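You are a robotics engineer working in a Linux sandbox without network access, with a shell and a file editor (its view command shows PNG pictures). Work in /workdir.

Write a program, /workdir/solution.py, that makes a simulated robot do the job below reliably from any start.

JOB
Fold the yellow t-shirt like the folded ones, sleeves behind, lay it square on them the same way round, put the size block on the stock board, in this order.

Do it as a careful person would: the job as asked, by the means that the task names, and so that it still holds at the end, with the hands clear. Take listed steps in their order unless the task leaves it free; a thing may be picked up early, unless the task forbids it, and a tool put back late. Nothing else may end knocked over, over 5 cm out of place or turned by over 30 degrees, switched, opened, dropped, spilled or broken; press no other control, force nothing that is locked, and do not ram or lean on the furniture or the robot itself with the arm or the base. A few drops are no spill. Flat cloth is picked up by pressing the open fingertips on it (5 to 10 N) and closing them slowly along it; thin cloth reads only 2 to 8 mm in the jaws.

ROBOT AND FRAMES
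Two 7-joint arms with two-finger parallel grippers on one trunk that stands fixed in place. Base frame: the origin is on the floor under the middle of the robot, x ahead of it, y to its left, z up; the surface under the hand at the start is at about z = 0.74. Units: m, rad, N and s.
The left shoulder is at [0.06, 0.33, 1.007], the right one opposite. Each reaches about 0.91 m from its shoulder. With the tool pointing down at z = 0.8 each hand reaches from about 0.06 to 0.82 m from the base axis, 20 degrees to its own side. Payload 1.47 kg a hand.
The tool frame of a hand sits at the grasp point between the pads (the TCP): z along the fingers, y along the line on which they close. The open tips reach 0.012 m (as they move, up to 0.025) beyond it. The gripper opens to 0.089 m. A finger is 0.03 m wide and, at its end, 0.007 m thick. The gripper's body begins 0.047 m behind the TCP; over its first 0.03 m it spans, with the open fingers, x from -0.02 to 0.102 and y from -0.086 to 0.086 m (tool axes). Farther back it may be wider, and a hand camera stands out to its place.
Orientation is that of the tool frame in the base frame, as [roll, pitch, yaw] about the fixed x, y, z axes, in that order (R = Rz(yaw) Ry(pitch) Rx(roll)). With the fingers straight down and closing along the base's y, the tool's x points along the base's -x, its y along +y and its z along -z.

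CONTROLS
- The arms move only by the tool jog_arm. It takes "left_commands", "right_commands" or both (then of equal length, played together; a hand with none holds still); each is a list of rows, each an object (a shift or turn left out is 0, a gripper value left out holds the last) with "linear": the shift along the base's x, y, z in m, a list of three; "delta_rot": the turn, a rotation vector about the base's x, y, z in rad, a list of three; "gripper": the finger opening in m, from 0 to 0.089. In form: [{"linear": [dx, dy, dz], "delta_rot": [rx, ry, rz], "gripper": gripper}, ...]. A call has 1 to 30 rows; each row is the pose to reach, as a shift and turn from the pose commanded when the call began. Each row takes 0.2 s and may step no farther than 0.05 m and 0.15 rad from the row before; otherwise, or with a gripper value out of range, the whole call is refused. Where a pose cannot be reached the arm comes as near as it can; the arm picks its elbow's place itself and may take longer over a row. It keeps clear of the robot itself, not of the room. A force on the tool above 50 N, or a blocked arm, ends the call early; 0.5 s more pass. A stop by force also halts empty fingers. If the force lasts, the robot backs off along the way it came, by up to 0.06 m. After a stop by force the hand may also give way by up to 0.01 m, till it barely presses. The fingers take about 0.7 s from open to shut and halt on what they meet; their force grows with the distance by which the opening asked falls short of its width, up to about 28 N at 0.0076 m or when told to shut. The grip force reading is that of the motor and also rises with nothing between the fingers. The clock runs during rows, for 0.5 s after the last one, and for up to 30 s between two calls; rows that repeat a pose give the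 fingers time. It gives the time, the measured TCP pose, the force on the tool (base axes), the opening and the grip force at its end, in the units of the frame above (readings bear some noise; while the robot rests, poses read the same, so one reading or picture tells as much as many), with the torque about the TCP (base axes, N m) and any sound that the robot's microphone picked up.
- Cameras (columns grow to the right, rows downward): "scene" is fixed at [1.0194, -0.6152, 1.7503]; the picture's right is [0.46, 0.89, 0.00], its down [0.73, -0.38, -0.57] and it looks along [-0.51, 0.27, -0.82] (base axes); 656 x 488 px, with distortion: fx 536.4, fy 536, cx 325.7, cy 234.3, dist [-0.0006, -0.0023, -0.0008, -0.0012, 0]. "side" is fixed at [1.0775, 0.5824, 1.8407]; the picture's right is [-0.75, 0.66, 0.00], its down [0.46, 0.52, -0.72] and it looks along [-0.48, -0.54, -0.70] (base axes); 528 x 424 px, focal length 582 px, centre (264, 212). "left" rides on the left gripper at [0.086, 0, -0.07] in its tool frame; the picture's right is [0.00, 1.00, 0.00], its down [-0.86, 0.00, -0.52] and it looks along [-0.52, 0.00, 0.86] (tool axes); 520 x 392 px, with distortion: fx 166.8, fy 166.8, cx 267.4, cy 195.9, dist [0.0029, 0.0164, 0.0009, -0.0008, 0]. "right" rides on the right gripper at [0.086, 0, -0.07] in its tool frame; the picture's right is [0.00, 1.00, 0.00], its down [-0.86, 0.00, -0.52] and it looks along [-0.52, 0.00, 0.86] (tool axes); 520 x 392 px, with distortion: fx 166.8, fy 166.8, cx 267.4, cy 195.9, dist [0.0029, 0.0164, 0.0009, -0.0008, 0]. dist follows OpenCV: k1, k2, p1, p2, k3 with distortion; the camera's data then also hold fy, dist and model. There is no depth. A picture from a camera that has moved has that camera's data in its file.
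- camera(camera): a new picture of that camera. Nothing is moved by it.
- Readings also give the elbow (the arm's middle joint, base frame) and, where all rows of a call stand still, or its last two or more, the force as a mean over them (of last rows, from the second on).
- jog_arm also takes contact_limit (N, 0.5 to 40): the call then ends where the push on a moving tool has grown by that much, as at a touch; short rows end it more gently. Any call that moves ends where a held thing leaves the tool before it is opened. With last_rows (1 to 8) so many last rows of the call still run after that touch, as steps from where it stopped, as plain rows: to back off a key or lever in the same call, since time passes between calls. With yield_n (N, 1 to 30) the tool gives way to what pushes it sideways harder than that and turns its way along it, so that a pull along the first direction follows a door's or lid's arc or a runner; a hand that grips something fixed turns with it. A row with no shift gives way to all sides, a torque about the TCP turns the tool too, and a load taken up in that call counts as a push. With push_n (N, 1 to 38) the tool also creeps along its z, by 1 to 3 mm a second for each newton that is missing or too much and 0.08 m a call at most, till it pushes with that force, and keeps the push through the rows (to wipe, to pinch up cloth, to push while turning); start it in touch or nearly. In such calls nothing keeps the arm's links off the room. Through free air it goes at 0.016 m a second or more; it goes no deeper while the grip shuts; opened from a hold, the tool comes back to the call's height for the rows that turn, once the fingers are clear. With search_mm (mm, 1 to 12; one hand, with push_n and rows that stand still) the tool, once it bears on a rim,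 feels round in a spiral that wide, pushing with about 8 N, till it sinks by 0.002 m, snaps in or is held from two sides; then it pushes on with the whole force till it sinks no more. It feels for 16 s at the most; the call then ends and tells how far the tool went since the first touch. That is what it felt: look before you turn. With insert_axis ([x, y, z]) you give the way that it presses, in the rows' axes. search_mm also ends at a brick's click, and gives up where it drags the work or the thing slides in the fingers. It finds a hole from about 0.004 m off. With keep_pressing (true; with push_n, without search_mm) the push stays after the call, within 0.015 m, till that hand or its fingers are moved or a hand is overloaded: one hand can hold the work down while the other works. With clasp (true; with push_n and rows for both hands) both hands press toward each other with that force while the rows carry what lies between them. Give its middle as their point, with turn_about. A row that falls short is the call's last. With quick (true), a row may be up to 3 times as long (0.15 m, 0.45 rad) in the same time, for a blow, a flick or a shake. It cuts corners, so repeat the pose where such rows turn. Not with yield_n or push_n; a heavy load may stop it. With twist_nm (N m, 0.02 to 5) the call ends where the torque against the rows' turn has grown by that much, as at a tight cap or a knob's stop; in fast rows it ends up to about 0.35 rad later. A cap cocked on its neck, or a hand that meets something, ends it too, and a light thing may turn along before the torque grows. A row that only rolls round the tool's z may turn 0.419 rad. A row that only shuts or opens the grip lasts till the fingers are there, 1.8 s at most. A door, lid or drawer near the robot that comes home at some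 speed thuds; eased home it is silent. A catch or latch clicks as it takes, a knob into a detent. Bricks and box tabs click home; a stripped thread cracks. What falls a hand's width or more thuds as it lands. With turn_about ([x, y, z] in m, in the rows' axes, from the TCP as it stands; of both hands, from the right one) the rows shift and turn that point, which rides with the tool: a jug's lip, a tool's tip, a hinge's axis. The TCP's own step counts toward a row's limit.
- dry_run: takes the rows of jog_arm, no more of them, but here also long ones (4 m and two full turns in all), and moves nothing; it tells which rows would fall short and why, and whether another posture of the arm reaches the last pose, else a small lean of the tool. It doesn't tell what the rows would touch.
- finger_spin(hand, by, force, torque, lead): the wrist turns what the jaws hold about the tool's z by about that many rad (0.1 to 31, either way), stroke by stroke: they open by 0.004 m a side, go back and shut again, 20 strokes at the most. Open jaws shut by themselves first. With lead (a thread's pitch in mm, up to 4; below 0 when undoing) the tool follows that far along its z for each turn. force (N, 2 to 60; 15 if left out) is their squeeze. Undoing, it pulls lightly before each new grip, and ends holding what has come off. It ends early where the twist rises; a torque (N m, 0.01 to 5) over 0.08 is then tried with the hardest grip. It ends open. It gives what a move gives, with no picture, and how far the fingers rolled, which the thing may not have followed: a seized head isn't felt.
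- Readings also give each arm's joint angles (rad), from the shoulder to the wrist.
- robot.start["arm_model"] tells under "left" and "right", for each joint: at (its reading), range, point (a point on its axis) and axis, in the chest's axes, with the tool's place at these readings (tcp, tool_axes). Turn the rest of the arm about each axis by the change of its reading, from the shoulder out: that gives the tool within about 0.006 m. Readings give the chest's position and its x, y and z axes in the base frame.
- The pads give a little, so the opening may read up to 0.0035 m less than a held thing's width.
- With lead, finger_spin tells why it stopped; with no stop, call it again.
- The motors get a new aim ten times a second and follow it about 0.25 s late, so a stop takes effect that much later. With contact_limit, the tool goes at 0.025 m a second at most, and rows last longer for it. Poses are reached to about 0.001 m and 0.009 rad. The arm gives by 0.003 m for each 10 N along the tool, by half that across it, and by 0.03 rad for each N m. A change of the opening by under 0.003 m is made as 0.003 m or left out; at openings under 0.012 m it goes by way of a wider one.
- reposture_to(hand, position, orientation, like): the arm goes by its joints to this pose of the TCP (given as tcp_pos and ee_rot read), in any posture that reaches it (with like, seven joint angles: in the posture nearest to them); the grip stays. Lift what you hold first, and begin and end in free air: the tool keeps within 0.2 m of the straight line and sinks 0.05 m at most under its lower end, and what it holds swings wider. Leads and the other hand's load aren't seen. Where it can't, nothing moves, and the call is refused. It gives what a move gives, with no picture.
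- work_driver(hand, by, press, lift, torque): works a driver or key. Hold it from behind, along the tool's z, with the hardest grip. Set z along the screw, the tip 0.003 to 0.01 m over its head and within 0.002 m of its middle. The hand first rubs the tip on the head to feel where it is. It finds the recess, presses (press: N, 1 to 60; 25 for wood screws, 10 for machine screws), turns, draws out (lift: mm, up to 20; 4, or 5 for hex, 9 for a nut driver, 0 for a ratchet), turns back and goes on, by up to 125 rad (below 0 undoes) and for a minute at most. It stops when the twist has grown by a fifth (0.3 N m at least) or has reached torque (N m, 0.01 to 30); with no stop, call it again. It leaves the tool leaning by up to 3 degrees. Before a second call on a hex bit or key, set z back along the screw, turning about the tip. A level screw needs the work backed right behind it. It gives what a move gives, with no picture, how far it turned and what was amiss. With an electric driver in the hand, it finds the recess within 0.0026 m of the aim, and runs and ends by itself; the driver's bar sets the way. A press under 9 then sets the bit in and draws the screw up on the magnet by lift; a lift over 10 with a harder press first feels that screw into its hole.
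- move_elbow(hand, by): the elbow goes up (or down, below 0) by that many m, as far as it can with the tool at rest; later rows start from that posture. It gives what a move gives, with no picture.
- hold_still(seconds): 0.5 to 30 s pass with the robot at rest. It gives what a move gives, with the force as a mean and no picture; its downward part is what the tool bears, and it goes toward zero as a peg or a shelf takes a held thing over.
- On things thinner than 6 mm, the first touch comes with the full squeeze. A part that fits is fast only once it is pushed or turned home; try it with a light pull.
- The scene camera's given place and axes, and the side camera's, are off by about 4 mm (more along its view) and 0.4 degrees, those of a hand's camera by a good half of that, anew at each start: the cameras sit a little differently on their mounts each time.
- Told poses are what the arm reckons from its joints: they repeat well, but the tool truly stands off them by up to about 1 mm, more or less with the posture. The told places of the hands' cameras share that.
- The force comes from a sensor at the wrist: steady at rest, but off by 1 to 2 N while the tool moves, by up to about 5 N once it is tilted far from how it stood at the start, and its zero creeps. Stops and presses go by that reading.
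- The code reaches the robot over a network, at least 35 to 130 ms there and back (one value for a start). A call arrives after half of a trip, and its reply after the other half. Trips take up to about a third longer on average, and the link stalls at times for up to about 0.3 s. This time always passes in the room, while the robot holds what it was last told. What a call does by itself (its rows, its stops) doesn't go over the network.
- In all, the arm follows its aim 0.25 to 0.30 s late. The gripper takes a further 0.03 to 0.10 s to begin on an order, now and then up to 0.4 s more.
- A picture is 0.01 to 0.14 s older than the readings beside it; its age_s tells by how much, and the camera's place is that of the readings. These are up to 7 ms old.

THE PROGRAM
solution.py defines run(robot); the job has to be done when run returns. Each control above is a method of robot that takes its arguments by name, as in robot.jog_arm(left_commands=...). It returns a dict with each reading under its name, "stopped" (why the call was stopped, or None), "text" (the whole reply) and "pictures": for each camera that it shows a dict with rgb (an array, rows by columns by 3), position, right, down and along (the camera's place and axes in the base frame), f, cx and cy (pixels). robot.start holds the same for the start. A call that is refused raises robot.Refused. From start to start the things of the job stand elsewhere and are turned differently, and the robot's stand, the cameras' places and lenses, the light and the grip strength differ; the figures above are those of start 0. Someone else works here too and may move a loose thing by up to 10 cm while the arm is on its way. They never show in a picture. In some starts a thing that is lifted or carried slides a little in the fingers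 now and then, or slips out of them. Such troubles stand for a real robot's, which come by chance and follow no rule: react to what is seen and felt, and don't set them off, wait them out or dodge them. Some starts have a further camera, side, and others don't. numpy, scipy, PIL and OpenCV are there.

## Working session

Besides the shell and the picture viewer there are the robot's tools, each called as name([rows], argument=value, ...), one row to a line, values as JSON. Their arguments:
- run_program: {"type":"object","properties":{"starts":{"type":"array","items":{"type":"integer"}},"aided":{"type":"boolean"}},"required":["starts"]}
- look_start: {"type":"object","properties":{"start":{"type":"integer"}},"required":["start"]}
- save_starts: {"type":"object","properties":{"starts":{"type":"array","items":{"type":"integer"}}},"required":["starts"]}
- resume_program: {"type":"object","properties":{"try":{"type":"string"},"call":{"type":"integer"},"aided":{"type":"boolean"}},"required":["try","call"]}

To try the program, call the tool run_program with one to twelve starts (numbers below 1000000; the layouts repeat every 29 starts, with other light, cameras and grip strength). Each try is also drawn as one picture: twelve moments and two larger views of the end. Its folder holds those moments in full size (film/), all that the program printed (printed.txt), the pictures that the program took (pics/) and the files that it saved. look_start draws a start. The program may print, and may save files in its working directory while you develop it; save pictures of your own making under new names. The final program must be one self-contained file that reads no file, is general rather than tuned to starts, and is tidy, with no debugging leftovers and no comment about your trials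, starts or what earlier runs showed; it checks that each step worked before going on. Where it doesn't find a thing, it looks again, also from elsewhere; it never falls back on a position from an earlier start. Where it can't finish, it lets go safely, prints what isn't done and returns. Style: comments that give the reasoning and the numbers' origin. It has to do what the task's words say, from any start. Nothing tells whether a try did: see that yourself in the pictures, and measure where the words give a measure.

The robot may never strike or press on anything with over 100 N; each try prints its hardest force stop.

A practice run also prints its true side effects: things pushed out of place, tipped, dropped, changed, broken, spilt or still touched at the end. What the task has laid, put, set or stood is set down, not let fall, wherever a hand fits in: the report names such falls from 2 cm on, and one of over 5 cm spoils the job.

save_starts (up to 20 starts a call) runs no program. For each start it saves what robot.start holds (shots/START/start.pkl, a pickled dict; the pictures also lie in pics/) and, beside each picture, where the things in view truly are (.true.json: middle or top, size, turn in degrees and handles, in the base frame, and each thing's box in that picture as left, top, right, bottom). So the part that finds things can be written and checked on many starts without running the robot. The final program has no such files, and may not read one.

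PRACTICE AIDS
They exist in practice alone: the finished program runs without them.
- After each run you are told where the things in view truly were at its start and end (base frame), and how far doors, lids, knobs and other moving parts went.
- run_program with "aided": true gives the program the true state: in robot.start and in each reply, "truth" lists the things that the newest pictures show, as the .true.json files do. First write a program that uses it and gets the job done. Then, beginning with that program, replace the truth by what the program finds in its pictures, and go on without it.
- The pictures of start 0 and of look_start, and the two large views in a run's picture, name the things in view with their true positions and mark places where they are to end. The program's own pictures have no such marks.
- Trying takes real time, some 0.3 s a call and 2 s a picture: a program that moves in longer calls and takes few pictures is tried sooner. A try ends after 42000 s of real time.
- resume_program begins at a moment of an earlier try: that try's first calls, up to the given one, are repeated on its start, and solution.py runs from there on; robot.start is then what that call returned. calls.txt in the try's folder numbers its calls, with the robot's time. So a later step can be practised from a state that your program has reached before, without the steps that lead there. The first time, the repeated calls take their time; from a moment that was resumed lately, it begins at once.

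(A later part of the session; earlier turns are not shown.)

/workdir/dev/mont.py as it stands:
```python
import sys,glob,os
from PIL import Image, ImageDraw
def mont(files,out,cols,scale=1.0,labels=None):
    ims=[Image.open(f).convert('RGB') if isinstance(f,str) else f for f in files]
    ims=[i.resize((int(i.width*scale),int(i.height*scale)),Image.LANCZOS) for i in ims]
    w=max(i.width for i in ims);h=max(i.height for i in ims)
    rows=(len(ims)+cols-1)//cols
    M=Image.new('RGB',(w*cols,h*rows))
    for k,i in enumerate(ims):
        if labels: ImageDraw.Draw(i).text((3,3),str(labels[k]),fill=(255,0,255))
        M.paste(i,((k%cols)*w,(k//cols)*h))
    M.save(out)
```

```bash
cd /workdir; ls; ls dev runs; cat dev/core.py
```

```text
dev
pics
runs
shots
solution.py
start0
dev:
col.py
core.py
e1.py
e2.py
e3.py
fake.py
geo.py
kin.py
lib0.py
m0.png
m1.png
m2.png
mont.py
ov.py
vis0.py
which.py

runs:
003_start13
004_start13
004_start18
004_start3
004_start7
005_start11
005_start13
005_start16
005_start18
005_start19
005_start3
005_start4
005_start7
import cv2
import numpy as np
from scipy.spatial.transform import Rotation

HANDS = ("left", "right")
UP = np.array([0.0, 0.0, 1.0])
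TABLE = 0.74
PILE = 0.047
REACH = 0.638


class GiveUp(Exception):
    """A step cannot be finished."""


# ---------------------------------------------------------------- geometry

def unit(v):
    v = np.asarray(v, float)
    return v / np.linalg.norm(v)


def heading(deg):
    return np.array([np.cos(np.radians(deg)), np.sin(np.radians(deg)), 0.0])


def angle_of(v):
    return float(np.degrees(np.arctan2(v[1], v[0])))


def wrap(deg):
    return (deg + 180.0) % 360.0 - 180.0


def turn(axis, deg):
    return Rotation.from_rotvec(np.asarray(axis, float) * np.radians(deg)).as_matrix()


def leaning(toward, deg):
    """The turn that makes fingers that hang down point by deg toward a level direction."""
    return turn(np.cross(-UP, toward), deg)


def upright(yaw):
    """Fingers down. At yaw 0 or 180 they close along y, at 90 or 270 along x."""
    return turn(UP, yaw) @ np.diag([-1.0, 1.0, -1.0])


def yaw_of(rot):
    """Yaw of the tool once its lean is taken out, within the wrist's range."""
    swing = Rotation.align_vectors([-UP], [rot[:, 2]])[0].as_matrix()
    return (angle_of(-(swing @ rot)[:, 0]) + 20.0) % 360.0 - 20.0


def tip_length(opening):
    """How far the fingertips stand beyond the TCP; the linkage swings them out as it shuts."""
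    return np.interp(opening, [0, 0.03, 0.05, 0.07, 0.089], [0.025, 0.0245, 0.0225, 0.018, 0.012])


class Frame:
    """A level frame on the table: u along a thing, v to the left of it, heights from the table."""

    def __init__(self, origin, angle):
        self.origin = np.array([origin[0], origin[1], TABLE])
        self.angle = float(angle)
        self.u, self.v = heading(angle), heading(angle + 90.0)

    def at(self, u, v, height=0.0):
        return self.origin + u * self.u + v * self.v + height * UP

    def local(self, points):
        d = np.asarray(points)[..., :2] - self.origin[:2]
        return np.stack([d @ self.u[:2], d @ self.v[:2]], -1)

    def toward(self, other, share):
        return Frame(self.origin + share * (other.origin - self.origin),
                     self.angle + share * wrap(other.angle - self.angle))


# ------------------------------------------------------------------ vision

def project(cam, points):
    d = np.asarray(points, float) - cam["position"]
    depth = np.maximum(d @ cam["along"], 1e-3)
    x, y = np.clip(d @ cam["right"] / depth, -3, 3), np.clip(d @ cam["down"] / depth, -3, 3)
    k1, k2, p1, p2, k3 = cam.get("dist", np.zeros(5))
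    r2 = x * x + y * y
    gain = 1 + r2 * (k1 + r2 * (k2 + r2 * k3))
    xd = x * gain + 2 * p1 * x * y + p2 * (r2 + 2 * x * x)
    yd = y * gain + p1 * (r2 + 2 * y * y) + 2 * p2 * x * y
    return np.stack([cam["cx"] + cam["f"] * xd, cam["cy"] + cam.get("fy", cam["f"]) * yd], -1)


class TopView:
    """A picture laid out on a level plane, as seen from above, and sorted by colour."""

    def __init__(self, cam, height, centre, half, step=0.0015):
        self.step = step
        axes = [np.arange(c - h, c + h, step) for c, h in zip(centre[:2], np.broadcast_to(half, 2))]
        self.xy = np.stack(np.meshgrid(*axes, indexing="ij"), -1)
        plane = np.dstack([self.xy, np.full(self.xy.shape[:2], TABLE + height)])
        px = project(cam, plane).astype(np.float32)
        rows, cols = cam["rgb"].shape[:2]
        self.seen = ((px >= 1) & (px <= (cols - 2, rows - 2))).all(2)
        smooth = cv2.GaussianBlur(cam["rgb"].astype(np.float32), (0, 0), 0.7) + 1
        rgb = cv2.remap(smooth, px[..., 0], px[..., 1], cv2.INTER_LINEAR)
        self.rgb = rgb
        plain = self.seen & (rgb.min(2) > 0.68 * rgb.max(2)) & (rgb.min(2) > 40)
        grey = np.median(rgb[plain], 0) if plain.sum() > 200 else np.array([100.0, 102.0, 92.0])
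        r, g, b = np.moveaxis(rgb / grey, 2, 0)
        self.light = g
        yellowish = self.seen & (g > 0.55 * r)
        core = self.tidy(yellowish & (b < 0.44 * g))
        rim = cv2.dilate(core.astype(np.uint8), np.ones((5, 5))) > 0
        self.cloth = core | (rim & yellowish & (b < 0.5 * g))
        self.wood = self.tidy(yellowish & (b < 0.7 * r) & ~self.cloth)
        self.red = self.tidy(self.seen & (g < 0.48 * r) & (b < 0.48 * r) & (r > 0.35))
        self.table = self.seen & (b > 0.75 * r) & (g > 0.4) & (g < 1.55)

    @staticmethod
    def tidy(mask):
        return cv2.morphologyEx(mask.astype(np.uint8), cv2.MORPH_OPEN, np.ones((3, 3))) > 0

    def blobs(self, mask, least_area, gap=5):
        """Each connected patch of the mask, holes filled, as a mask; the largest first."""
        shut = cv2.morphologyEx(mask.astype(np.uint8), cv2.MORPH_CLOSE, np.ones((gap, gap)))
        outlines = cv2.findContours(shut, cv2.RETR_EXTERNAL, cv2.CHAIN_APPROX_SIMPLE)[0]
        return [cv2.drawContours(np.zeros_like(shut), [c], 0, 1, -1) > 0
                for c in sorted(outlines, key=cv2.contourArea, reverse=True)
                if cv2.contourArea(c) * self.step ** 2 > least_area]

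    def cloth_at(self, place, least_area=0.002):
        """The points of the patch of cloth nearest to a place, or None."""
        found = [self.xy[m] for m in self.blobs(self.cloth, least_area)]
        return min(found, key=lambda p: np.linalg.norm(p - place[:2], axis=1).min(), default=None)


def farthest(points, direction):
    """The corner of a patch in a direction: the mean of its outermost 1.5 mm."""
    reach = points @ unit(direction[:2])
    return np.r_[points[reach > reach.max() - 0.0015].mean(0), TABLE]


def sides(frame, points, lo, hi):
    """Rows of (u, right edge, left edge) for twelve slices across a patch."""
    u, v = frame.local(points).T
    cuts = np.linspace(lo, hi, 13)
    slices = [((a + b) / 2, v[(u >= a) & (u < b)]) for a, b in zip(cuts, cuts[1:])]
    return np.array([(mid, s.min(), s.max()) for mid, s in slices if len(s)])


def square_up(points, angle, span=(0.1, 0.85)):
    """The frame in the middle of a patch whose two long sides run about along angle."""
    frame = Frame(points.mean(0), angle)
    for _ in range(3):
        u = frame.local(points)[:, 0]
        edges = sides(frame, points, *(u.min() + np.ptp(u) * np.array(span)))
        slope, offset = np.polyfit(edges[:, 0], edges[:, 1:].mean(1), 1)
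        frame = Frame(frame.at((u.min() + u.max()) / 2, offset), frame.angle + np.degrees(np.arctan(slope)))
    return frame, np.ptp(frame.local(points)[:, 0]), edges[:, 2] - edges[:, 1]


def open_shirt(points):
    """The frame of a shirt that lies open, u toward the collar, and its length."""
    centre = points.mean(0)
    sample = points[::7] - centre
    cells = np.zeros((200, 200), bool)
    cells[tuple(((points - centre) / 0.005 + 100).astype(int).clip(0, 199).T)] = True

    def mirrored(angle):
        across = heading(angle + 90)[:2]
        image = sample - 2 * np.outer(sample @ across, across)
        return cells[tuple((image / 0.005 + 100).astype(int).clip(0, 199).T)].mean()

    angle = max(np.arange(0.0, 180.0, 2.0), key=mirrored)
    u, v = Frame(centre, angle).local(points).T
    if u[abs(v) > 0.85 * abs(v).max()].mean() < 0:
        angle += 180
    return square_up(points, angle, (0.05, 0.48))[:2]


# ------------------------------------------------------------------ motion

class Arms:
    """Moves the hands. A pose is (fingertip point, rotation, opening or None)."""

    def __init__(self, robot):
        self.robot, self.reply = robot, robot.start
        chest = np.array(robot.start["chest position"])
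        self.shoulder = {h: chest + robot.start["arm_model"][h]["point"][0] for h in HANDS}
        self.aim = {h: self.measured(h) for h in HANDS}
        self.opening = {h: self.width(h) for h in HANDS}

    def measured(self, hand):
        return (np.array(self.reply[hand + "_tcp_pos"]),
                Rotation.from_euler("xyz", self.reply[hand + "_ee_rot"]).as_matrix())

    def width(self, hand):
        return self.reply[hand + "_width"]

    def rot(self, hand):
        return self.aim[hand][1]

    def tip(self, hand):
        return self.aim[hand][0] + self.rot(hand)[:, 2] * tip_length(self.opening[hand])

    def picture(self, camera):
        return self.robot.camera(camera=camera)["pictures"][camera]

    def reaches(self, hand, tip, rot):
        d = tip - 0.272 * rot[:, 2] - self.shoulder[hand]
        along = d @ rot[:, 2]
        return np.hypot(along, np.linalg.norm(d - along * rot[:, 2]) - 0.076) <= REACH

    def outward(self, hand, place):
        return heading(angle_of(place - self.shoulder[hand]))

    def within_reach(self, hand, tip, rot, level_tips=False):
        """rot, leant away from the shoulder just as far as the arm needs to reach the tip."""
        toward = self.outward(hand, tip)
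        if level_tips:
            across = np.cross(rot[:, 1], UP)
            toward = unit(across) * np.sign(across @ toward)
        for deg in np.arange(0.0, 40.0 if level_tips else 75.0):
            leant = leaning(toward, deg) @ rot
            if self.reaches(hand, tip, leant):
                break
        return leant

    def play(self, paths, **options):
        """Runs one pose a row. Gives False if the call was stopped early."""
        for first in range(0, len(next(iter(paths.values()))), 30):
            commands, ends = {}, {}
            for hand, path in paths.items():
                place, rot0 = self.aim[hand]
                rows = commands[hand + "_commands"] = []
                for tip, rot, opening in path[first:first + 30]:
                    if opening is not None:
                        self.opening[hand] = opening
                    tcp = tip - rot[:, 2] * tip_length(self.opening[hand])
                    rows.append({"linear": (tcp - place).tolist(),
                                 "delta_rot": Rotation.from_matrix(rot @ rot0.T).as_rotvec().tolist(),
                                 "gripper": float(np.clip(self.opening[hand], 0.0, 0.089))})
                ends[hand] = (tcp, rot)
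            self.reply = self.robot.jog_arm(**commands, **options)
            for hand, end in ends.items():
                now = self.measured(hand)
                astray = np.linalg.norm(now[0] - end[0]) > 0.008
                self.aim[hand] = now if self.reply["stopped"] or "push_n" in options or astray else end
                if astray and not self.reply["stopped"]: LOG("ASTRAY", hand, np.round(end[0], 3), np.round(now[0], 3), self.reply["text"][-300:])  #DEV
            if self.reply["stopped"]:
                LOG("STOP", self.reply["stopped"])  #DEV
                return False
        return True

    def move(self, ways, step=0.045, swing=0.14, **options):
        """Goes through each hand's waypoints together, in rows of at most step (m) and swing (rad)."""
        paths = {h: [] for h in ways}
        last = {h: (self.tip(h), self.rot(h), self.opening[h]) for h in ways}
        for poses in zip(*ways.values()):
            legs, count = {}, 1
            for hand, (tip, rot, opening) in zip(ways, poses):
                tip0, rot0, opening0 = last[hand]
                rot = rot0 if rot is None else rot
                opening = opening0 if opening is None else opening
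                spin = Rotation.from_matrix(rot @ rot0.T).as_rotvec()
                travel = np.linalg.norm(tip - tip0) + 0.025 * np.linalg.norm(spin) + abs(tip_length(opening) - tip_length(opening0))
                count = max(count, int(np.ceil(travel / step)), int(np.ceil(np.linalg.norm(spin) / swing)))
                legs[hand] = (tip0, tip - tip0, rot0, spin, opening0, opening - opening0)
                last[hand] = (np.asarray(tip, float), rot, opening)
            for hand, (tip0, shift, rot0, spin, opening0, wider) in legs.items():
                paths[hand] += [(tip0 + s * shift, Rotation.from_rotvec(s * spin).as_matrix() @ rot0, opening0 + s * wider)
                                for s in np.arange(1, count + 1) / count]
        return self.play(paths, **options)

    def fly(self, goals, height=0.10):
        """Takes empty hands through free air, turning the wrists the way that their range allows."""
        ways = {}
        for hand, (tip, rot, opening) in goals.items():
            tip0, rot0 = self.tip(hand), self.rot(hand)
            level = max(TABLE + height, min(tip0[2], tip[2]))
            start, end = np.r_[tip0[:2], max(tip0[2], level)], np.r_[tip[:2], max(tip[2], level)]
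            yaw0, yaw1 = yaw_of(rot0), yaw_of(rot)
            ways[hand] = [(start, rot0, None)]
            for share in (1 / 3, 2 / 3):
                place = start + share * (end - start)
                ways[hand].append((place, self.within_reach(hand, place, upright(yaw0 + share * (yaw1 - yaw0))), None))
            ways[hand] += [(end, rot, opening), (tip, rot, opening)]
        if not self.move(ways, step=0.08, swing=0.36, quick=True):
            raise GiveUp("a hand met something on its way")
```

```bash
cd /workdir; cat dev/fake.py; cat dev/e3.py; cat dev/ov.py
```

```text
"""Kinematics-only stand-in for the robot: catches crashes and refused rows before a slow try."""
import sys,numpy as np,importlib.util
sys.path.insert(0,'/workdir/dev')
from geo import *; from kin import *
class Fake:
    class Refused(Exception): pass
    def __init__(s,i):
        s.start=load(i); s.start['truth']=truth(i); s.S=dict(s.start); s.t=0
        s.arm={h:Arm(s.start,h) for h in('left','right')}; s.q={h:s.arm[h].q0.copy() for h in s.arm}
        s.P={h:(np.array(s.S[h+'_tcp_pos']),Rot.from_euler('xyz',s.S[h+'_ee_rot']).as_matrix()) for h in s.arm}
    def rep(s):
        s.S=dict(s.S); s.S['clock']=s.t; s.S['pictures']={}
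        for h,(p,R) in s.P.items(): s.S[h+'_tcp_pos']=list(p); s.S[h+'_ee_rot']=list(Rot.from_matrix(R).as_euler('xyz')); s.S[h+'_joint angles']=list(s.q[h])
        return s.S
    def jog_arm(s,left_commands=None,right_commands=None,**kw):
        if left_commands and right_commands: assert len(left_commands)==len(right_commands)
        for h,rows in(('left',left_commands),('right',right_commands)):
            if not rows: continue
            assert len(rows)<=30; p0,R0=s.P[h]; pl,Rl=p0,R0; worst=0
            for r in rows:
                p=p0+r.get('linear',[0,0,0]); R=Rot.from_rotvec(r.get('delta_rot',[0,0,0])).as_matrix()@R0
                k=3 if kw.get('quick') else 1
                assert np.linalg.norm(p-pl)<=0.05001*k,('step',h,np.linalg.norm(p-pl)); assert Rot.from_matrix(R@Rl.T).magnitude()<=0.1501*k,('turn',h)
                if 'gripper' in r: assert 0<=r['gripper']<=0.089; s.S[h+'_width']=max(r['gripper'],0.004)
                s.q[h],e=s.arm[h].ik(p,R,s.q[h],60)
                if e>0.002:
                    az=np.arctan2(p[1]-s.arm[h].pt[0][1],p[0]-0.06)*s.arm[h].ax[0][2]
                    for j7 in (-2,0,2):
                        q2,e2=s.arm[h].ik(p,R,np.array([az,0.6,0,1.5,0,0.9,j7]),100)
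                        if e2<e: s.q[h],e=q2,e2
                if e>worst: worst=e;wp=p
                pl,Rl=p,R
            if worst>0.002: print('   FAKE: short',h,round(worst,3),np.round(wp,3),np.round(s.q[h],2))
            s.P[h]=(p,R); n=len(rows)
        s.t+=0.2*n+0.65; return s.rep()
    def camera(s,camera):
        s.t+=0.15; r=s.rep(); r['pictures']={camera:s.start['pictures'][camera]}; return r
if __name__=='__main__':
    for i in sys.argv[1:]:
        sp=importlib.util.spec_from_file_location('sol','/workdir/solution.py'); m=importlib.util.module_from_spec(sp); sp.loader.exec_module(m)
        print('== start',i); m.run(Fake(int(i)))
SH={'left':np.array([0.06,0.33]),'right':np.array([0.06,-0.33])}
def lean_for(h,p): return float(np.clip((np.linalg.norm(p[:2]-SH[h])-0.67)*230,0,35))
def yawd(R): return np.degrees(np.arctan2(-R[1,0],-R[0,0]))%360
def sleeve(b,F,side,var):
    h='right'; vf=0.09
    tip=np.array([0.343,0.26]); low=np.array([0.252,0.207]); n=np.array([-0.503,0.864]); wipe=var.endswith('w')
    if var.startswith('tip'): g=np.array([0.338,0.243]); n=np.array([0,1.]); w=0.026
    elif var.startswith('mid'): g=(tip+low)/2-0.014*n; w=0.024
    elif var.startswith('up'): g=tip*0.75+low*0.25-0.014*n; w=0.024
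    elif var.startswith('low'): g=tip*0.25+low*0.75-0.014*n; w=0.024
    p=F(g[0],side*g[1]); d=F.d(n[0],side*n[1]); q=F(g[0],side*(2*vf-g[1]+0.006)); d1=F.d(n[0],-side*n[1])
    def lean(R,p):
        a=R[:,1]; out=np.cross(a,[0,0,1]); s=np.sign(out[:2]@(p[:2]-SH[h]))
        return rotv(np.cross([0,0,-1],s*out)*np.radians(lean_for(h,p)))@R
    y0=closing(d,180); R0=lean(tool(y0),p); y1=closing(d1,y0) if n[0]==0 else y0+np.degrees(np.arctan2(np.cross(d,-d1)[2],d@-d1))
    R1=rotv(np.cross([0,0,1],d1)*np.radians(25))@lean(tool(y1),q)
    pinch(b,{h:(p,d,w,R0)},n=4); b.pic('right')
    fold(b,{h:(p,q,R1)},n=12); b.pic('right')
    P,R=b.cmd[h]; z=np.array([0,0,1.])
    if wipe: b.go({h:[(P+0.002*z,R,0.02),(P+0.003*z,R,0.02),(P+d1*0.025+0.002*z,R,0.02),(P+d1*0.05+0.002*z,R,0.02),(P+d1*0.06+0.08*z,R,0.02)]})
    else: b.go({h:[(P+0.002*z,R,0.02),(P+0.004*z,R,0.02),(P+d1*0.01+0.03*z,R,0.02),(P+d1*0.01+0.08*z,R,0.02)]})
    b.show('released'); b.pic('right')
def fold(b,A,n=12,hk=0.8,hend=0.015):
    paths={}
    for h,(p,q,R1) in A.items():
        R0=b.cmd[h][1]; r=np.linalg.norm((q-p)[:2])/2; P=[]; w=Rot.from_matrix(R1@R0.T).as_rotvec(); h0=max(p[2]-ZT,0.003)
        for t in np.linspace(0,1,n+1)[1:]:
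            a=np.pi*t; s=(1-np.cos(a))/2*0.5+t*0.5
            x=p+(q-p)*s; x[2]=ZT+h0+(hend-h0)*t+hk*r*np.sin(a); R=rotv(w*t)@R0
            P.append((tip2tcp(x,R),R,None))
        paths[h]=P
    b.rows(paths); b.show('arc')
PLAN={13:('tip','tipw','H1',0.03),16:('mid','midw','H1',0.045),19:('upw','up','H2',0.03),11:('loww','low','H1',0.02),4:('midw','upw','H2',0.045),
      3:('tipw','tip','H3',0.03),7:('midw','mid','H3',0.045),18:('up','upw','H4',0.03)}
def run(robot):
    b=Bot(robot); T=robot.start['truth']; F=true_frame(T); i=which(robot); s1,s2,H,K=PLAN[i]; print(i,PLAN[i]); z=np.array([0,0,1.])
    c=np.array([t for t in T if t['name']=='yellow t-shirt'][0]['centre'][:2]); near=F.u[0]<0
    off=F(0.2235,0)[:2]-cloth_points(robot.start['pictures']['scene'],0.743,c).mean(0); print('off',off)
    bd=[t for t in T if t['name']=='stock board'][0]; a=np.radians(bd['yaw']+91); B=Frame(bd.get('top',bd.get('centre')),[np.cos(a),np.sin(a)]); B=Frame(B(0.036,0.002),B.u)
    def look(u): return box(cloth_points(b.pic('scene')[0],0.747,c)+off,u)
    def park(): b.to('right',[0.33,-0.5,0.93],tool(yawd(b.cmd['right'][1])),step=0.05)
    b.go({'right':[(b.cmd['right'][0]+[0.03,0,-0.02],tool(90),None),(b.cmd['right'][0]+[0.06,0,-0.04],tool(180),None)],'left':[([0.35,0.15,1.0],tool(135 if H in('H2','H4') else 0),None),([0.3,0.3,1.0],tool(270 if H in('H2','H4') else 0),None)]},rstep=0.42,step=0.1,quick=True)
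    sr=1 if near else -1
    sleeve(b,F,sr,s1); sleeve(b,F,-sr,s2)
    P=b.cmd['right'][0]; b.to('right',[0.33,-0.42,0.90],tool(90),step=0.08,rstep=0.3,quick=True)
    S,L=look(F.u*(-1 if near else 1)); drag=0.13
    if H in('H1','H3'): G={'right':(0.015,0,90)}
    else: G={'right':(0.015 if H=='H4' else 0.012,-0.07,90),'left':(0.015 if H=='H4' else 0.012,0.07,270)}
    ang=np.degrees(np.arctan2(S.u[1],S.u[0]))
    pinch(b,{h:(S(u,v),-S.d(1,0),0.026,tool(y+ang)) for h,(u,v,y) in G.items()},n=4); b.pic(*G)
    b.go({h:[(tip2tcp(S(u-drag,v,0.03),b.cmd[h][1]),None,None)] for h,(u,v,y) in G.items()},step=0.03); b.show('dragged')
    P=cloth_points(b.pic('scene')[0],0.747,c)+off; U=(P-S.o)@S.u; V=(P-S.o)@S.v; far=U[abs(V)<0.02].max(); print("far",far,L-drag); far=min(far,L-drag+0.02)
    A={}
    for h,(u,v,y) in G.items():
        q=S(far+(0.010 if near else -0.010)-u,v); R1=b.cmd[h][1]
        if h=='left': dd=unit(np.r_[q[:2]-SH[h],0]); R1=rotv(np.cross([0,0,-1],dd)*np.radians(lean_for(h,q)))@R1
        A[h]=(S(u-drag,v,0.03),q,R1)
    fold(b,A,n=20,hk=0.7,hend=0.022); b.pic('scene')
    b.go({h:[(b.cmd[h][0]+0.002*z,None,0.02),(b.cmd[h][0]+0.003*z,None,0.02),(b.cmd[h][0]+S.d(1,0)*0.02+0.003*z,None,0.02),(b.cmd[h][0]+S.d(1,0)*0.025+0.02*z,None,0.02),(b.cmd[h][0]+0.08*z,None,0.02)] for h in G}); b.show('released')
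    y=90 if near else 270
    b.go({'right':[([0.45,-0.35,0.90],tool((90+y)/2),None),([0.33,-0.42,0.90],tool(y),None)],'left':[([0.35,0.15,0.95],None,None),([0.3,0.3,1.0],None,None)]},step=0.08,rstep=0.3,quick=True)
    S,L=look(S.u); ang=np.degrees(np.arctan2(S.u[1],S.u[0])); h='right'; ba=np.degrees(np.arctan2(B.u[1],B.u[0]))
    p=S(K,0,0.010); pinch(b,{h:(p,-S.d(1,0),K+0.015,tool(y+ang))},n=6,push=9); b.pic('right')
    def at(p,R): return (tip2tcp(p,R),R,None)
    b.go({h:[at(S(K+0.02,0,0.08),tool(y+ang)),at(S(K+0.08,0,0.2),tool(y+ang)),at(S(K+0.1,0,0.31),tool(y+ang))]},step=0.035); b.show('hang'); b.pic('scene','side')
    mid=(S(K+0.1,0,0.31)+B(0.13,0,0.31))/2
    b.go({h:[at(mid,tool((y+ang+90+ba)/2,20,ba)),at(B(0.13,0,0.29),tool(90+ba,45,ba))]},step=0.035,rstep=0.14); b.show('over'); b.pic('scene','side')
    e=-0.1145+K*0.6
    b.go({h:[at(B(0.10,0,0.235),tool(90+ba,45,ba)),at(B(0.0,0,0.145),tool(90+ba,45,ba))]},step=0.025); b.pic('scene','side')
    b.go({h:[at(B(e+0.03,0,0.085),tool(90+ba,45,ba)),at(B(e,0,0.064),tool(90+ba,45,ba))]},step=0.02); b.show('laid'); b.pic('scene','side')
    P,R=b.cmd[h]; b.go({h:[(P+0.002*z,R,0.02),(P+0.005*z,R,0.035),(P+0.005*z,R,0.035),(P-B.d(1,0)*0.05+0.02*z,R,0.035),(P-B.d(1,0)*0.08+0.1*z,R,0.035)]},step=0.03); b.show('free'); b.pic('scene')
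    b.to(h,B(0.0,0,0.3),tool(180+ba,15,ba),step=0.08,rstep=0.3,quick=True); b.pic('right')
    b.to(h,[0.3,-0.4,1.0],step=0.1,quick=True); b.pic('scene','side')
"""ov.py out cols file... : top-down views of pictures (scene/side) or crops (hand cameras)"""
import sys; sys.path.insert(0,'/workdir/dev')
from mont import mont
from geo import *
from PIL import Image
import os
def view(f,box=(0.28,0.92,-0.62,0.1),res=0.0012,z=0.745):
    c=loadpic(f)
    if f.endswith('scene.png') or f.endswith('side.png'):
        im=ortho(c,z,*box,res).copy()
        for x in np.arange(0.3,1.05,0.1):
            for y in np.arange(-0.9,0.35,0.1):
                r=int(round((box[1]-x)/res)); cc=int(round((box[3]-y)/res)); cv2.circle(im,(cc,r),1,(0,255,255),-1)
        return Image.fromarray(im)
    return Image.fromarray(c['rgb']).crop((100,40,435,300)).resize((600,466),Image.LANCZOS)
if __name__=='__main__':
    fs=sys.argv[2:]; kw={}
    if os.environ.get('BOX'): kw['box']=eval(os.environ['BOX'])
    if os.environ.get('RES'): kw['res']=float(os.environ['RES'])
    if os.environ.get('Z'): kw['z']=float(os.environ['Z'])
    mont([view(f,**kw) for f in fs],'/workdir/dev/m2.png',int(sys.argv[1]),labels=[f.replace('runs/','').replace('/pics','') for f in fs])
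```

View /workdir/start0/pics/000_scene.png

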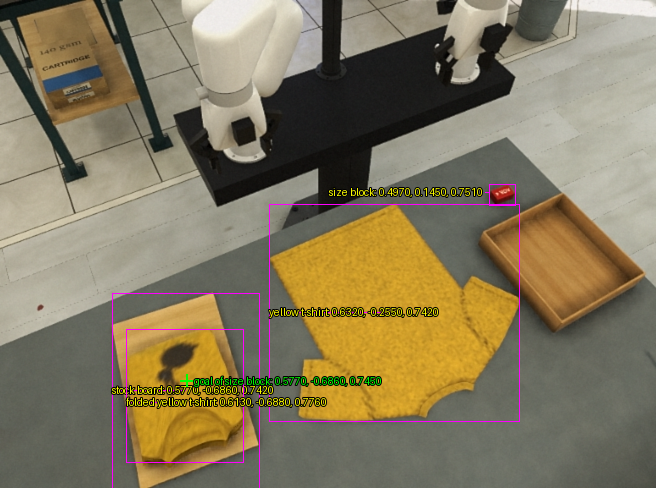

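```bash
cd /workdir; cat dev/lib0.py; cat dev/geo.py; cat dev/which.py | head -30; cat dev/mont.py; ls runs/005_start18 runs/005_start18/pics; cat shots/13/pics/*scene.true.json
```

```text
import numpy as np, cv2, time
from scipy.spatial.transform import Rotation as Rot
DOWN=np.diag([-1.,1,-1])
def rotv(v): return Rot.from_rotvec(v).as_matrix()
def Rz(a): return rotv([0,0,a])
def tool(yaw=0.,tilt=0.,az=0.):
    """yaw: turn about z from the start pose; fingers lean by tilt toward azimuth az (degrees)"""
    yaw,tilt,az=np.radians([yaw,tilt,az])
    return rotv(tilt*np.array([np.sin(az),-np.cos(az),0]))@Rz(yaw)@DOWN
class Bot:
    def __init__(s,robot):
        s.r=robot; s.last=robot.start; s.cmd={}; s.g={}
        for h in ('left','right'): s.sync(h); s.g[h]=None
    def pose(s,h): return np.array(s.last[h+'_tcp_pos']),Rot.from_euler('xyz',s.last[h+'_ee_rot']).as_matrix()
    def sync(s,h): s.cmd[h]=s.pose(h)
    def show(s,tag=''):
        L=s.last
        print(tag,'t=%.1f'%L['clock'],'stop',L.get('stopped'),*[f"| {h[0]} {np.round(L[h+'_tcp_pos'],4).tolist()} F{np.round(L[h+'_wrist_force'],1).tolist()} w{L[h+'_width']:.4f} g{L[h+'_grasp_force']}" for h in ('left','right')],flush=True)
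    def rows(s,paths,**kw):
        """paths: {hand:[(p,R,g)...]} equal length"""
        n=len(next(iter(paths.values())))
        for i in range(0,n,30):
            a={}
            for h,P in paths.items():
                p0,R0=s.cmd[h]; rows=[]
                for p,R,g in P[i:i+30]:
                    row={'linear':[float(v) for v in p-p0],'delta_rot':[float(v) for v in Rot.from_matrix(R@R0.T).as_rotvec()]}
                    if g is not None: row['gripper']=float(g)
                    rows.append(row)
                a[h+'_commands']=rows
            s.last=s.r.jog_arm(**a,**kw)
            for h,P in paths.items():
                p,R,g=P[i:i+30][-1]; s.cmd[h]=(np.array(p),R)
                if s.last['stopped'] or 'push_n' in kw or np.linalg.norm(s.pose(h)[0]-p)>0.006: s.sync(h)
            if s.last['stopped']: print('STOP',s.last['stopped']); break
        return s.last
    def go(s,way,step=0.04,rstep=0.12,**kw):
        """way: {hand:[(p,R,g),...]} waypoints, same count"""
        paths={h:[] for h in way}; cur={h:s.cmd[h] for h in way}
        for k in range(len(next(iter(way.values())))):
            n=1;seg={}
            for h in way:
                p,R,g=way[h][k]; p=cur[h][0] if p is None else np.array(p,float); R=cur[h][1] if R is None else R
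                w=Rot.from_matrix(R@cur[h][1].T).as_rotvec(); seg[h]=(p,R,g,w)
                n=max(n,int(np.ceil(np.linalg.norm(p-cur[h][0])/step-1e-6)),int(np.ceil(np.linalg.norm(w)/rstep-1e-6)))
            for h,(p,R,g,w) in seg.items():
                for j in range(1,n+1): paths[h].append((cur[h][0]+(p-cur[h][0])*j/n,rotv(w*j/n)@cur[h][1],g))
                cur[h]=(p,R)
        return s.rows(paths,**kw)
    def to(s,h,p=None,R=None,g=None,**kw): return s.go({h:[(p,R,g)]},**kw)
    def pic(s,*cams):
        out=[]
        for c in cams:
            r=s.r.camera(camera=c); out.append(r['pictures'][c])
            if 'truth' in r:
                for t in r['truth']:
                    if t['name']=='yellow t-shirt': print('   truth',{k:v for k,v in t.items() if k not in('name','box','corners')})
        return out
ZT=0.74
def unit(v): v=np.asarray(v,float); return v/np.linalg.norm(v)
def ext(w): return np.interp(w,[0,0.03,0.05,0.07,0.089],[0.025,0.0245,0.0225,0.018,0.012])
def tip2tcp(p,R,w=0.): return np.asarray(p,float)-R[:,2]*ext(w)
def closing(d,near=0.):
    """yaw (deg) nearest to near at which the jaws close along d"""
    y=np.degrees(np.arctan2(d[1],d[0]))-90
    return near+(y-near+90)%180-90
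class Frame:
    def __init__(s,o,u): s.o=np.array(o[:2],float); s.u=unit(u[:2]); s.v=np.array([-s.u[1],s.u[0]])
    def __call__(s,u,v,h=0.): return np.r_[s.o+u*s.u+v*s.v,ZT+h]
    def d(s,u,v): return np.r_[unit(u*s.u+v*s.v),0]
def true_frame(T):
    t=[t for t in T if t['name']=='yellow t-shirt'][0]; c=np.array(t['own_corners']); o=(c[0]+c[1])/2
    return Frame(o,np.array(t['neck'])-o)
T0=time.time()
def _show(s,tag=''):
    L=s.last
    print(tag,'t=%.1f'%L['clock'],'real %.0f'%(time.time()-T0),'STOPPED' if L.get('stopped') else '',*[f"| {h[0]} {np.round(L[h+'_tcp_pos'],4).tolist()} F{np.round(L[h+'_wrist_force'],1).tolist()} w{L[h+'_width']:.4f}" for h in ('left','right')],flush=True)
Bot.show=_show
def pinch(b,G,push=6,n=6):
    """G: {hand:(inner point, outward dir, opening, R)}"""
    b.go({h:[(tip2tcp(p+d*w/2+[0,0,0.06],R,w),R,w),(tip2tcp(p+d*w/2+[0,0,0.005],R,w),R,w)] for h,(p,d,w,R) in G.items()},step=0.05,rstep=0.14); b.show('above')
    paths={}
    for h,(p,d,w,R) in G.items():
        z=np.array([0,0,0.003]); P=[(tip2tcp(p+d*w/2+z,R,w),R,w)]*3
        for g in np.linspace(w,0,n+1)[1:]: P.append((tip2tcp(p+d*max(g,0.004)/2+z,R,w),R,g))
        paths[h]=P
    b.rows(paths,push_n=push); b.show('pinched')
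def arc(b,A,n=12,hk=0.8,tilt=30,hend=0.012):
    """A: {hand:(tip start, tip end)}"""
    paths={}
    for h,(p,q) in A.items():
        R0=b.cmd[h][1]; d=unit(np.r_[(q-p)[:2],0]); r=np.linalg.norm((q-p)[:2])/2; P=[]
        ax=np.cross([0,0,1],d)
        for t in np.linspace(0,1,n+1)[1:]:
            a=np.pi*t; s=(1-np.cos(a))/2*0.5+t*0.5
            x=p+(q-p)*s; x[2]=ZT+0.003+hend*t+hk*r*np.sin(a)
            R=rotv(ax*np.radians(tilt)*t)@R0
            P.append((tip2tcp(x,R),R,None))
        paths[h]=P
    b.rows(paths); b.show('arc')
def release(b,D,w=0.022):
    way={}
    for h,d in D.items():
        p,R=b.cmd[h]; way[h]=[(p+[0,0,0.002],R,w),(p+[0,0,0.004],R,w),(p+d*0.03+[0,0,0.012],R,w),(p+d*0.04+[0,0,0.08],R,w)]
    b.go(way); b.show('released')
import numpy as np, cv2, pickle, json
def project(cam,P):
    P=np.asarray(P,float); d=P-np.asarray(cam['position'])
    x=d@np.asarray(cam['right']); y=d@np.asarray(cam['down']); z=d@np.asarray(cam['along'])
    x=x/z;y=y/z
    k1,k2,p1,p2,k3=cam.get('dist',[0]*5)
    r2=x*x+y*y; g=1+k1*r2+k2*r2*r2+k3*r2**3
    xd=x*g+2*p1*x*y+p2*(r2+2*x*x); yd=y*g+p1*(r2+2*y*y)+2*p2*x*y
    return np.stack([cam['cx']+cam['f']*xd,cam['cy']+cam.get('fy',cam['f'])*yd],-1)
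def ortho(cam,z,x0,x1,y0,y1,res=0.001):
    # rows: x decreasing (far at the top), cols: y decreasing (left at the left)
    xs=np.arange(x1,x0,-res); ys=np.arange(y1,y0,-res)
    X,Y=np.meshgrid(xs,ys,indexing='ij')
    uv=project(cam,np.stack([X,Y,np.full_like(X,z)],-1)).astype(np.float32)
    return cv2.remap(cam['rgb'],uv[...,0],uv[...,1],cv2.INTER_CUBIC)
def load(i): return pickle.load(open(f'/workdir/shots/{i}/start.pkl','rb'))
def truth(i):
    out=[]
    import glob
    for f in sorted(glob.glob(f'/workdir/shots/{i}/pics/*.true.json')):
        for t in json.load(open(f))['things']:
            t.pop('box',None)
            if t not in out: out.append(t)
    return out
def loadpic(f):
    from PIL import Image
    c=json.load(open(f[:-4]+'.json')); c['rgb']=np.array(Image.open(f).convert('RGB')); return c
IDX= {(0.497, 0.145): 0, (0.554, 0.147): 1, (0.533, 0.214): 2, (0.517, 0.131): 3, (0.49, 0.128): 4, (0.545, 0.134): 5, (0.561, 0.154): 6, (0.482, 0.118): 7, (0.521, 0.153): 8, (0.525, 0.109): 9, (0.441, 0.012): 10, (0.513, 0.14): 11, (0.526, 0.132): 12, (0.512, 0.136): 13, (0.489, 0.122): 14, (0.433, 0.05): 15, (0.522, 0.151): 16, (0.503, 0.111): 17, (0.479, 0.115): 18, (0.49, 0.164): 19, (0.479, 0.069): 20, (0.565, 0.21): 21, (0.513, 0.104): 22, (0.487, 0.132): 23, (0.503, 0.124): 24, (0.528, 0.252): 25, (0.509, 0.042): 26, (0.544, 0.118): 27, (0.479, 0.158): 28}
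def which(robot): return IDX[tuple([t for t in robot.start['truth'] if t['name']=='size block'][0]['centre'][:2])]
import sys,glob,os
from PIL import Image, ImageDraw
def mont(files,out,cols,scale=1.0,labels=None):
    ims=[Image.open(f).convert('RGB') if isinstance(f,str) else f for f in files]
    ims=[i.resize((int(i.width*scale),int(i.height*scale)),Image.LANCZOS) for i in ims]
    w=max(i.width for i in ims);h=max(i.height for i in ims)
    rows=(len(ims)+cols-1)//cols
    M=Image.new('RGB',(w*cols,h*rows))
    for k,i in enumerate(ims):
        if labels: ImageDraw.Draw(i).text((3,3),str(labels[k]),fill=(255,0,255))
        M.paste(i,((k%cols)*w,(k//cols)*h))
    M.save(out)
runs/005_start18:
calls.txt
film
film.png
pics
printed.txt
solution.py

runs/005_start18/pics:
000_left.json
000_left.png
000_right.json
000_right.png
000_scene.json
000_scene.png
000_side.json
000_side.png
006_right.json
006_right.png
008_right.json
008_right.png
011_right.json
011_right.png
014_right.json
014_right.png
017_right.json
017_right.png
019_right.json
019_right.png
021_scene.json
021_scene.png
025_right.json
025_right.png
026_left.json
026_left.png
028_scene.json
028_scene.png
030_scene.json
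030_scene.png
034_scene.json
034_scene.png
037_right.json
037_right.png
040_scene.json
040_scene.png
041_side.json
041_side.png
044_scene.json
044_scene.png
045_side.json
045_side.png
047_scene.json
047_scene.png
048_side.json
048_side.png
050_scene.json
050_scene.png
051_side.json
051_side.png
053_scene.json
053_scene.png
055_right.json
055_right.png
057_scene.json
057_scene.png
058_side.json
058_side.png
{"time_s": 0.0, "things": [{"name": "yellow t-shirt", "centre": [0.619, -0.255, 0.742], "corners": [[0.845, -0.081, 0.742], [0.495, -0.007, 0.742], [0.513, -0.512, 0.743], [0.857, -0.413, 0.742]], "top_z": 0.748, "own_corners": [[0.845, -0.081, 0.742], [0.857, -0.413, 0.742], [0.513, -0.512, 0.743], [0.495, -0.007, 0.742]], "lies_open": 1.0, "neck": [0.417, -0.262, 0.742], "box": [204, 223, 457, 445]}, {"name": "size block", "centre": [0.512, 0.136, 0.751], "size": [0.05, 0.03, 0.022], "yaw": -95.0, "tilt": 0, "foot_top_z": [0.74, 0.762], "box": [509, 254, 539, 272]}, {"name": "stock board", "top": [0.58, -0.665, 0.745], "size": [0.2, 0.32], "yaw": -90.0}, {"name": "folded yellow t-shirt", "centre": [0.616, -0.663, 0.776], "size": [0.189, 0.229, 0.021], "yaw": -89.0, "tilt": 0, "foot_top_z": [0.766, 0.787], "box": [60, 260, 170, 368]}, {"name": "stock board", "centre": [0.58, -0.665, 0.742], "size": [0.21, 0.33, 0.005], "yaw": -90.0, "tilt": 0, "foot_top_z": [0.74, 0.745], "box": [52, 232, 190, 385]}, {"name": "folded yellow t-shirt", "centre": [0.623, -0.668, 0.755], "size": [0.189, 0.229, 0.021], "yaw": -91.0, "tilt": 0, "foot_top_z": [0.743, 0.767], "box": [62, 270, 172, 373]}, {"name": "plywood shirt bin", "centre": [0.753, 0.104, 0.765], "size": [0.236, 0.25, 0.05], "yaw": -95.0, "tilt": 0, "foot_top_z": [0.74, 0.79], "box": [463, 303, 626, 455]}]}
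```

```bash
cd /workdir; BOX="(0.28,0.92,-0.85,0.0)" RES=0.0016 python3 dev/ov.py 3 runs/005_start18/pics/0{21,28,30,34,53,57}_scene.png
```

```text
(no output)
```

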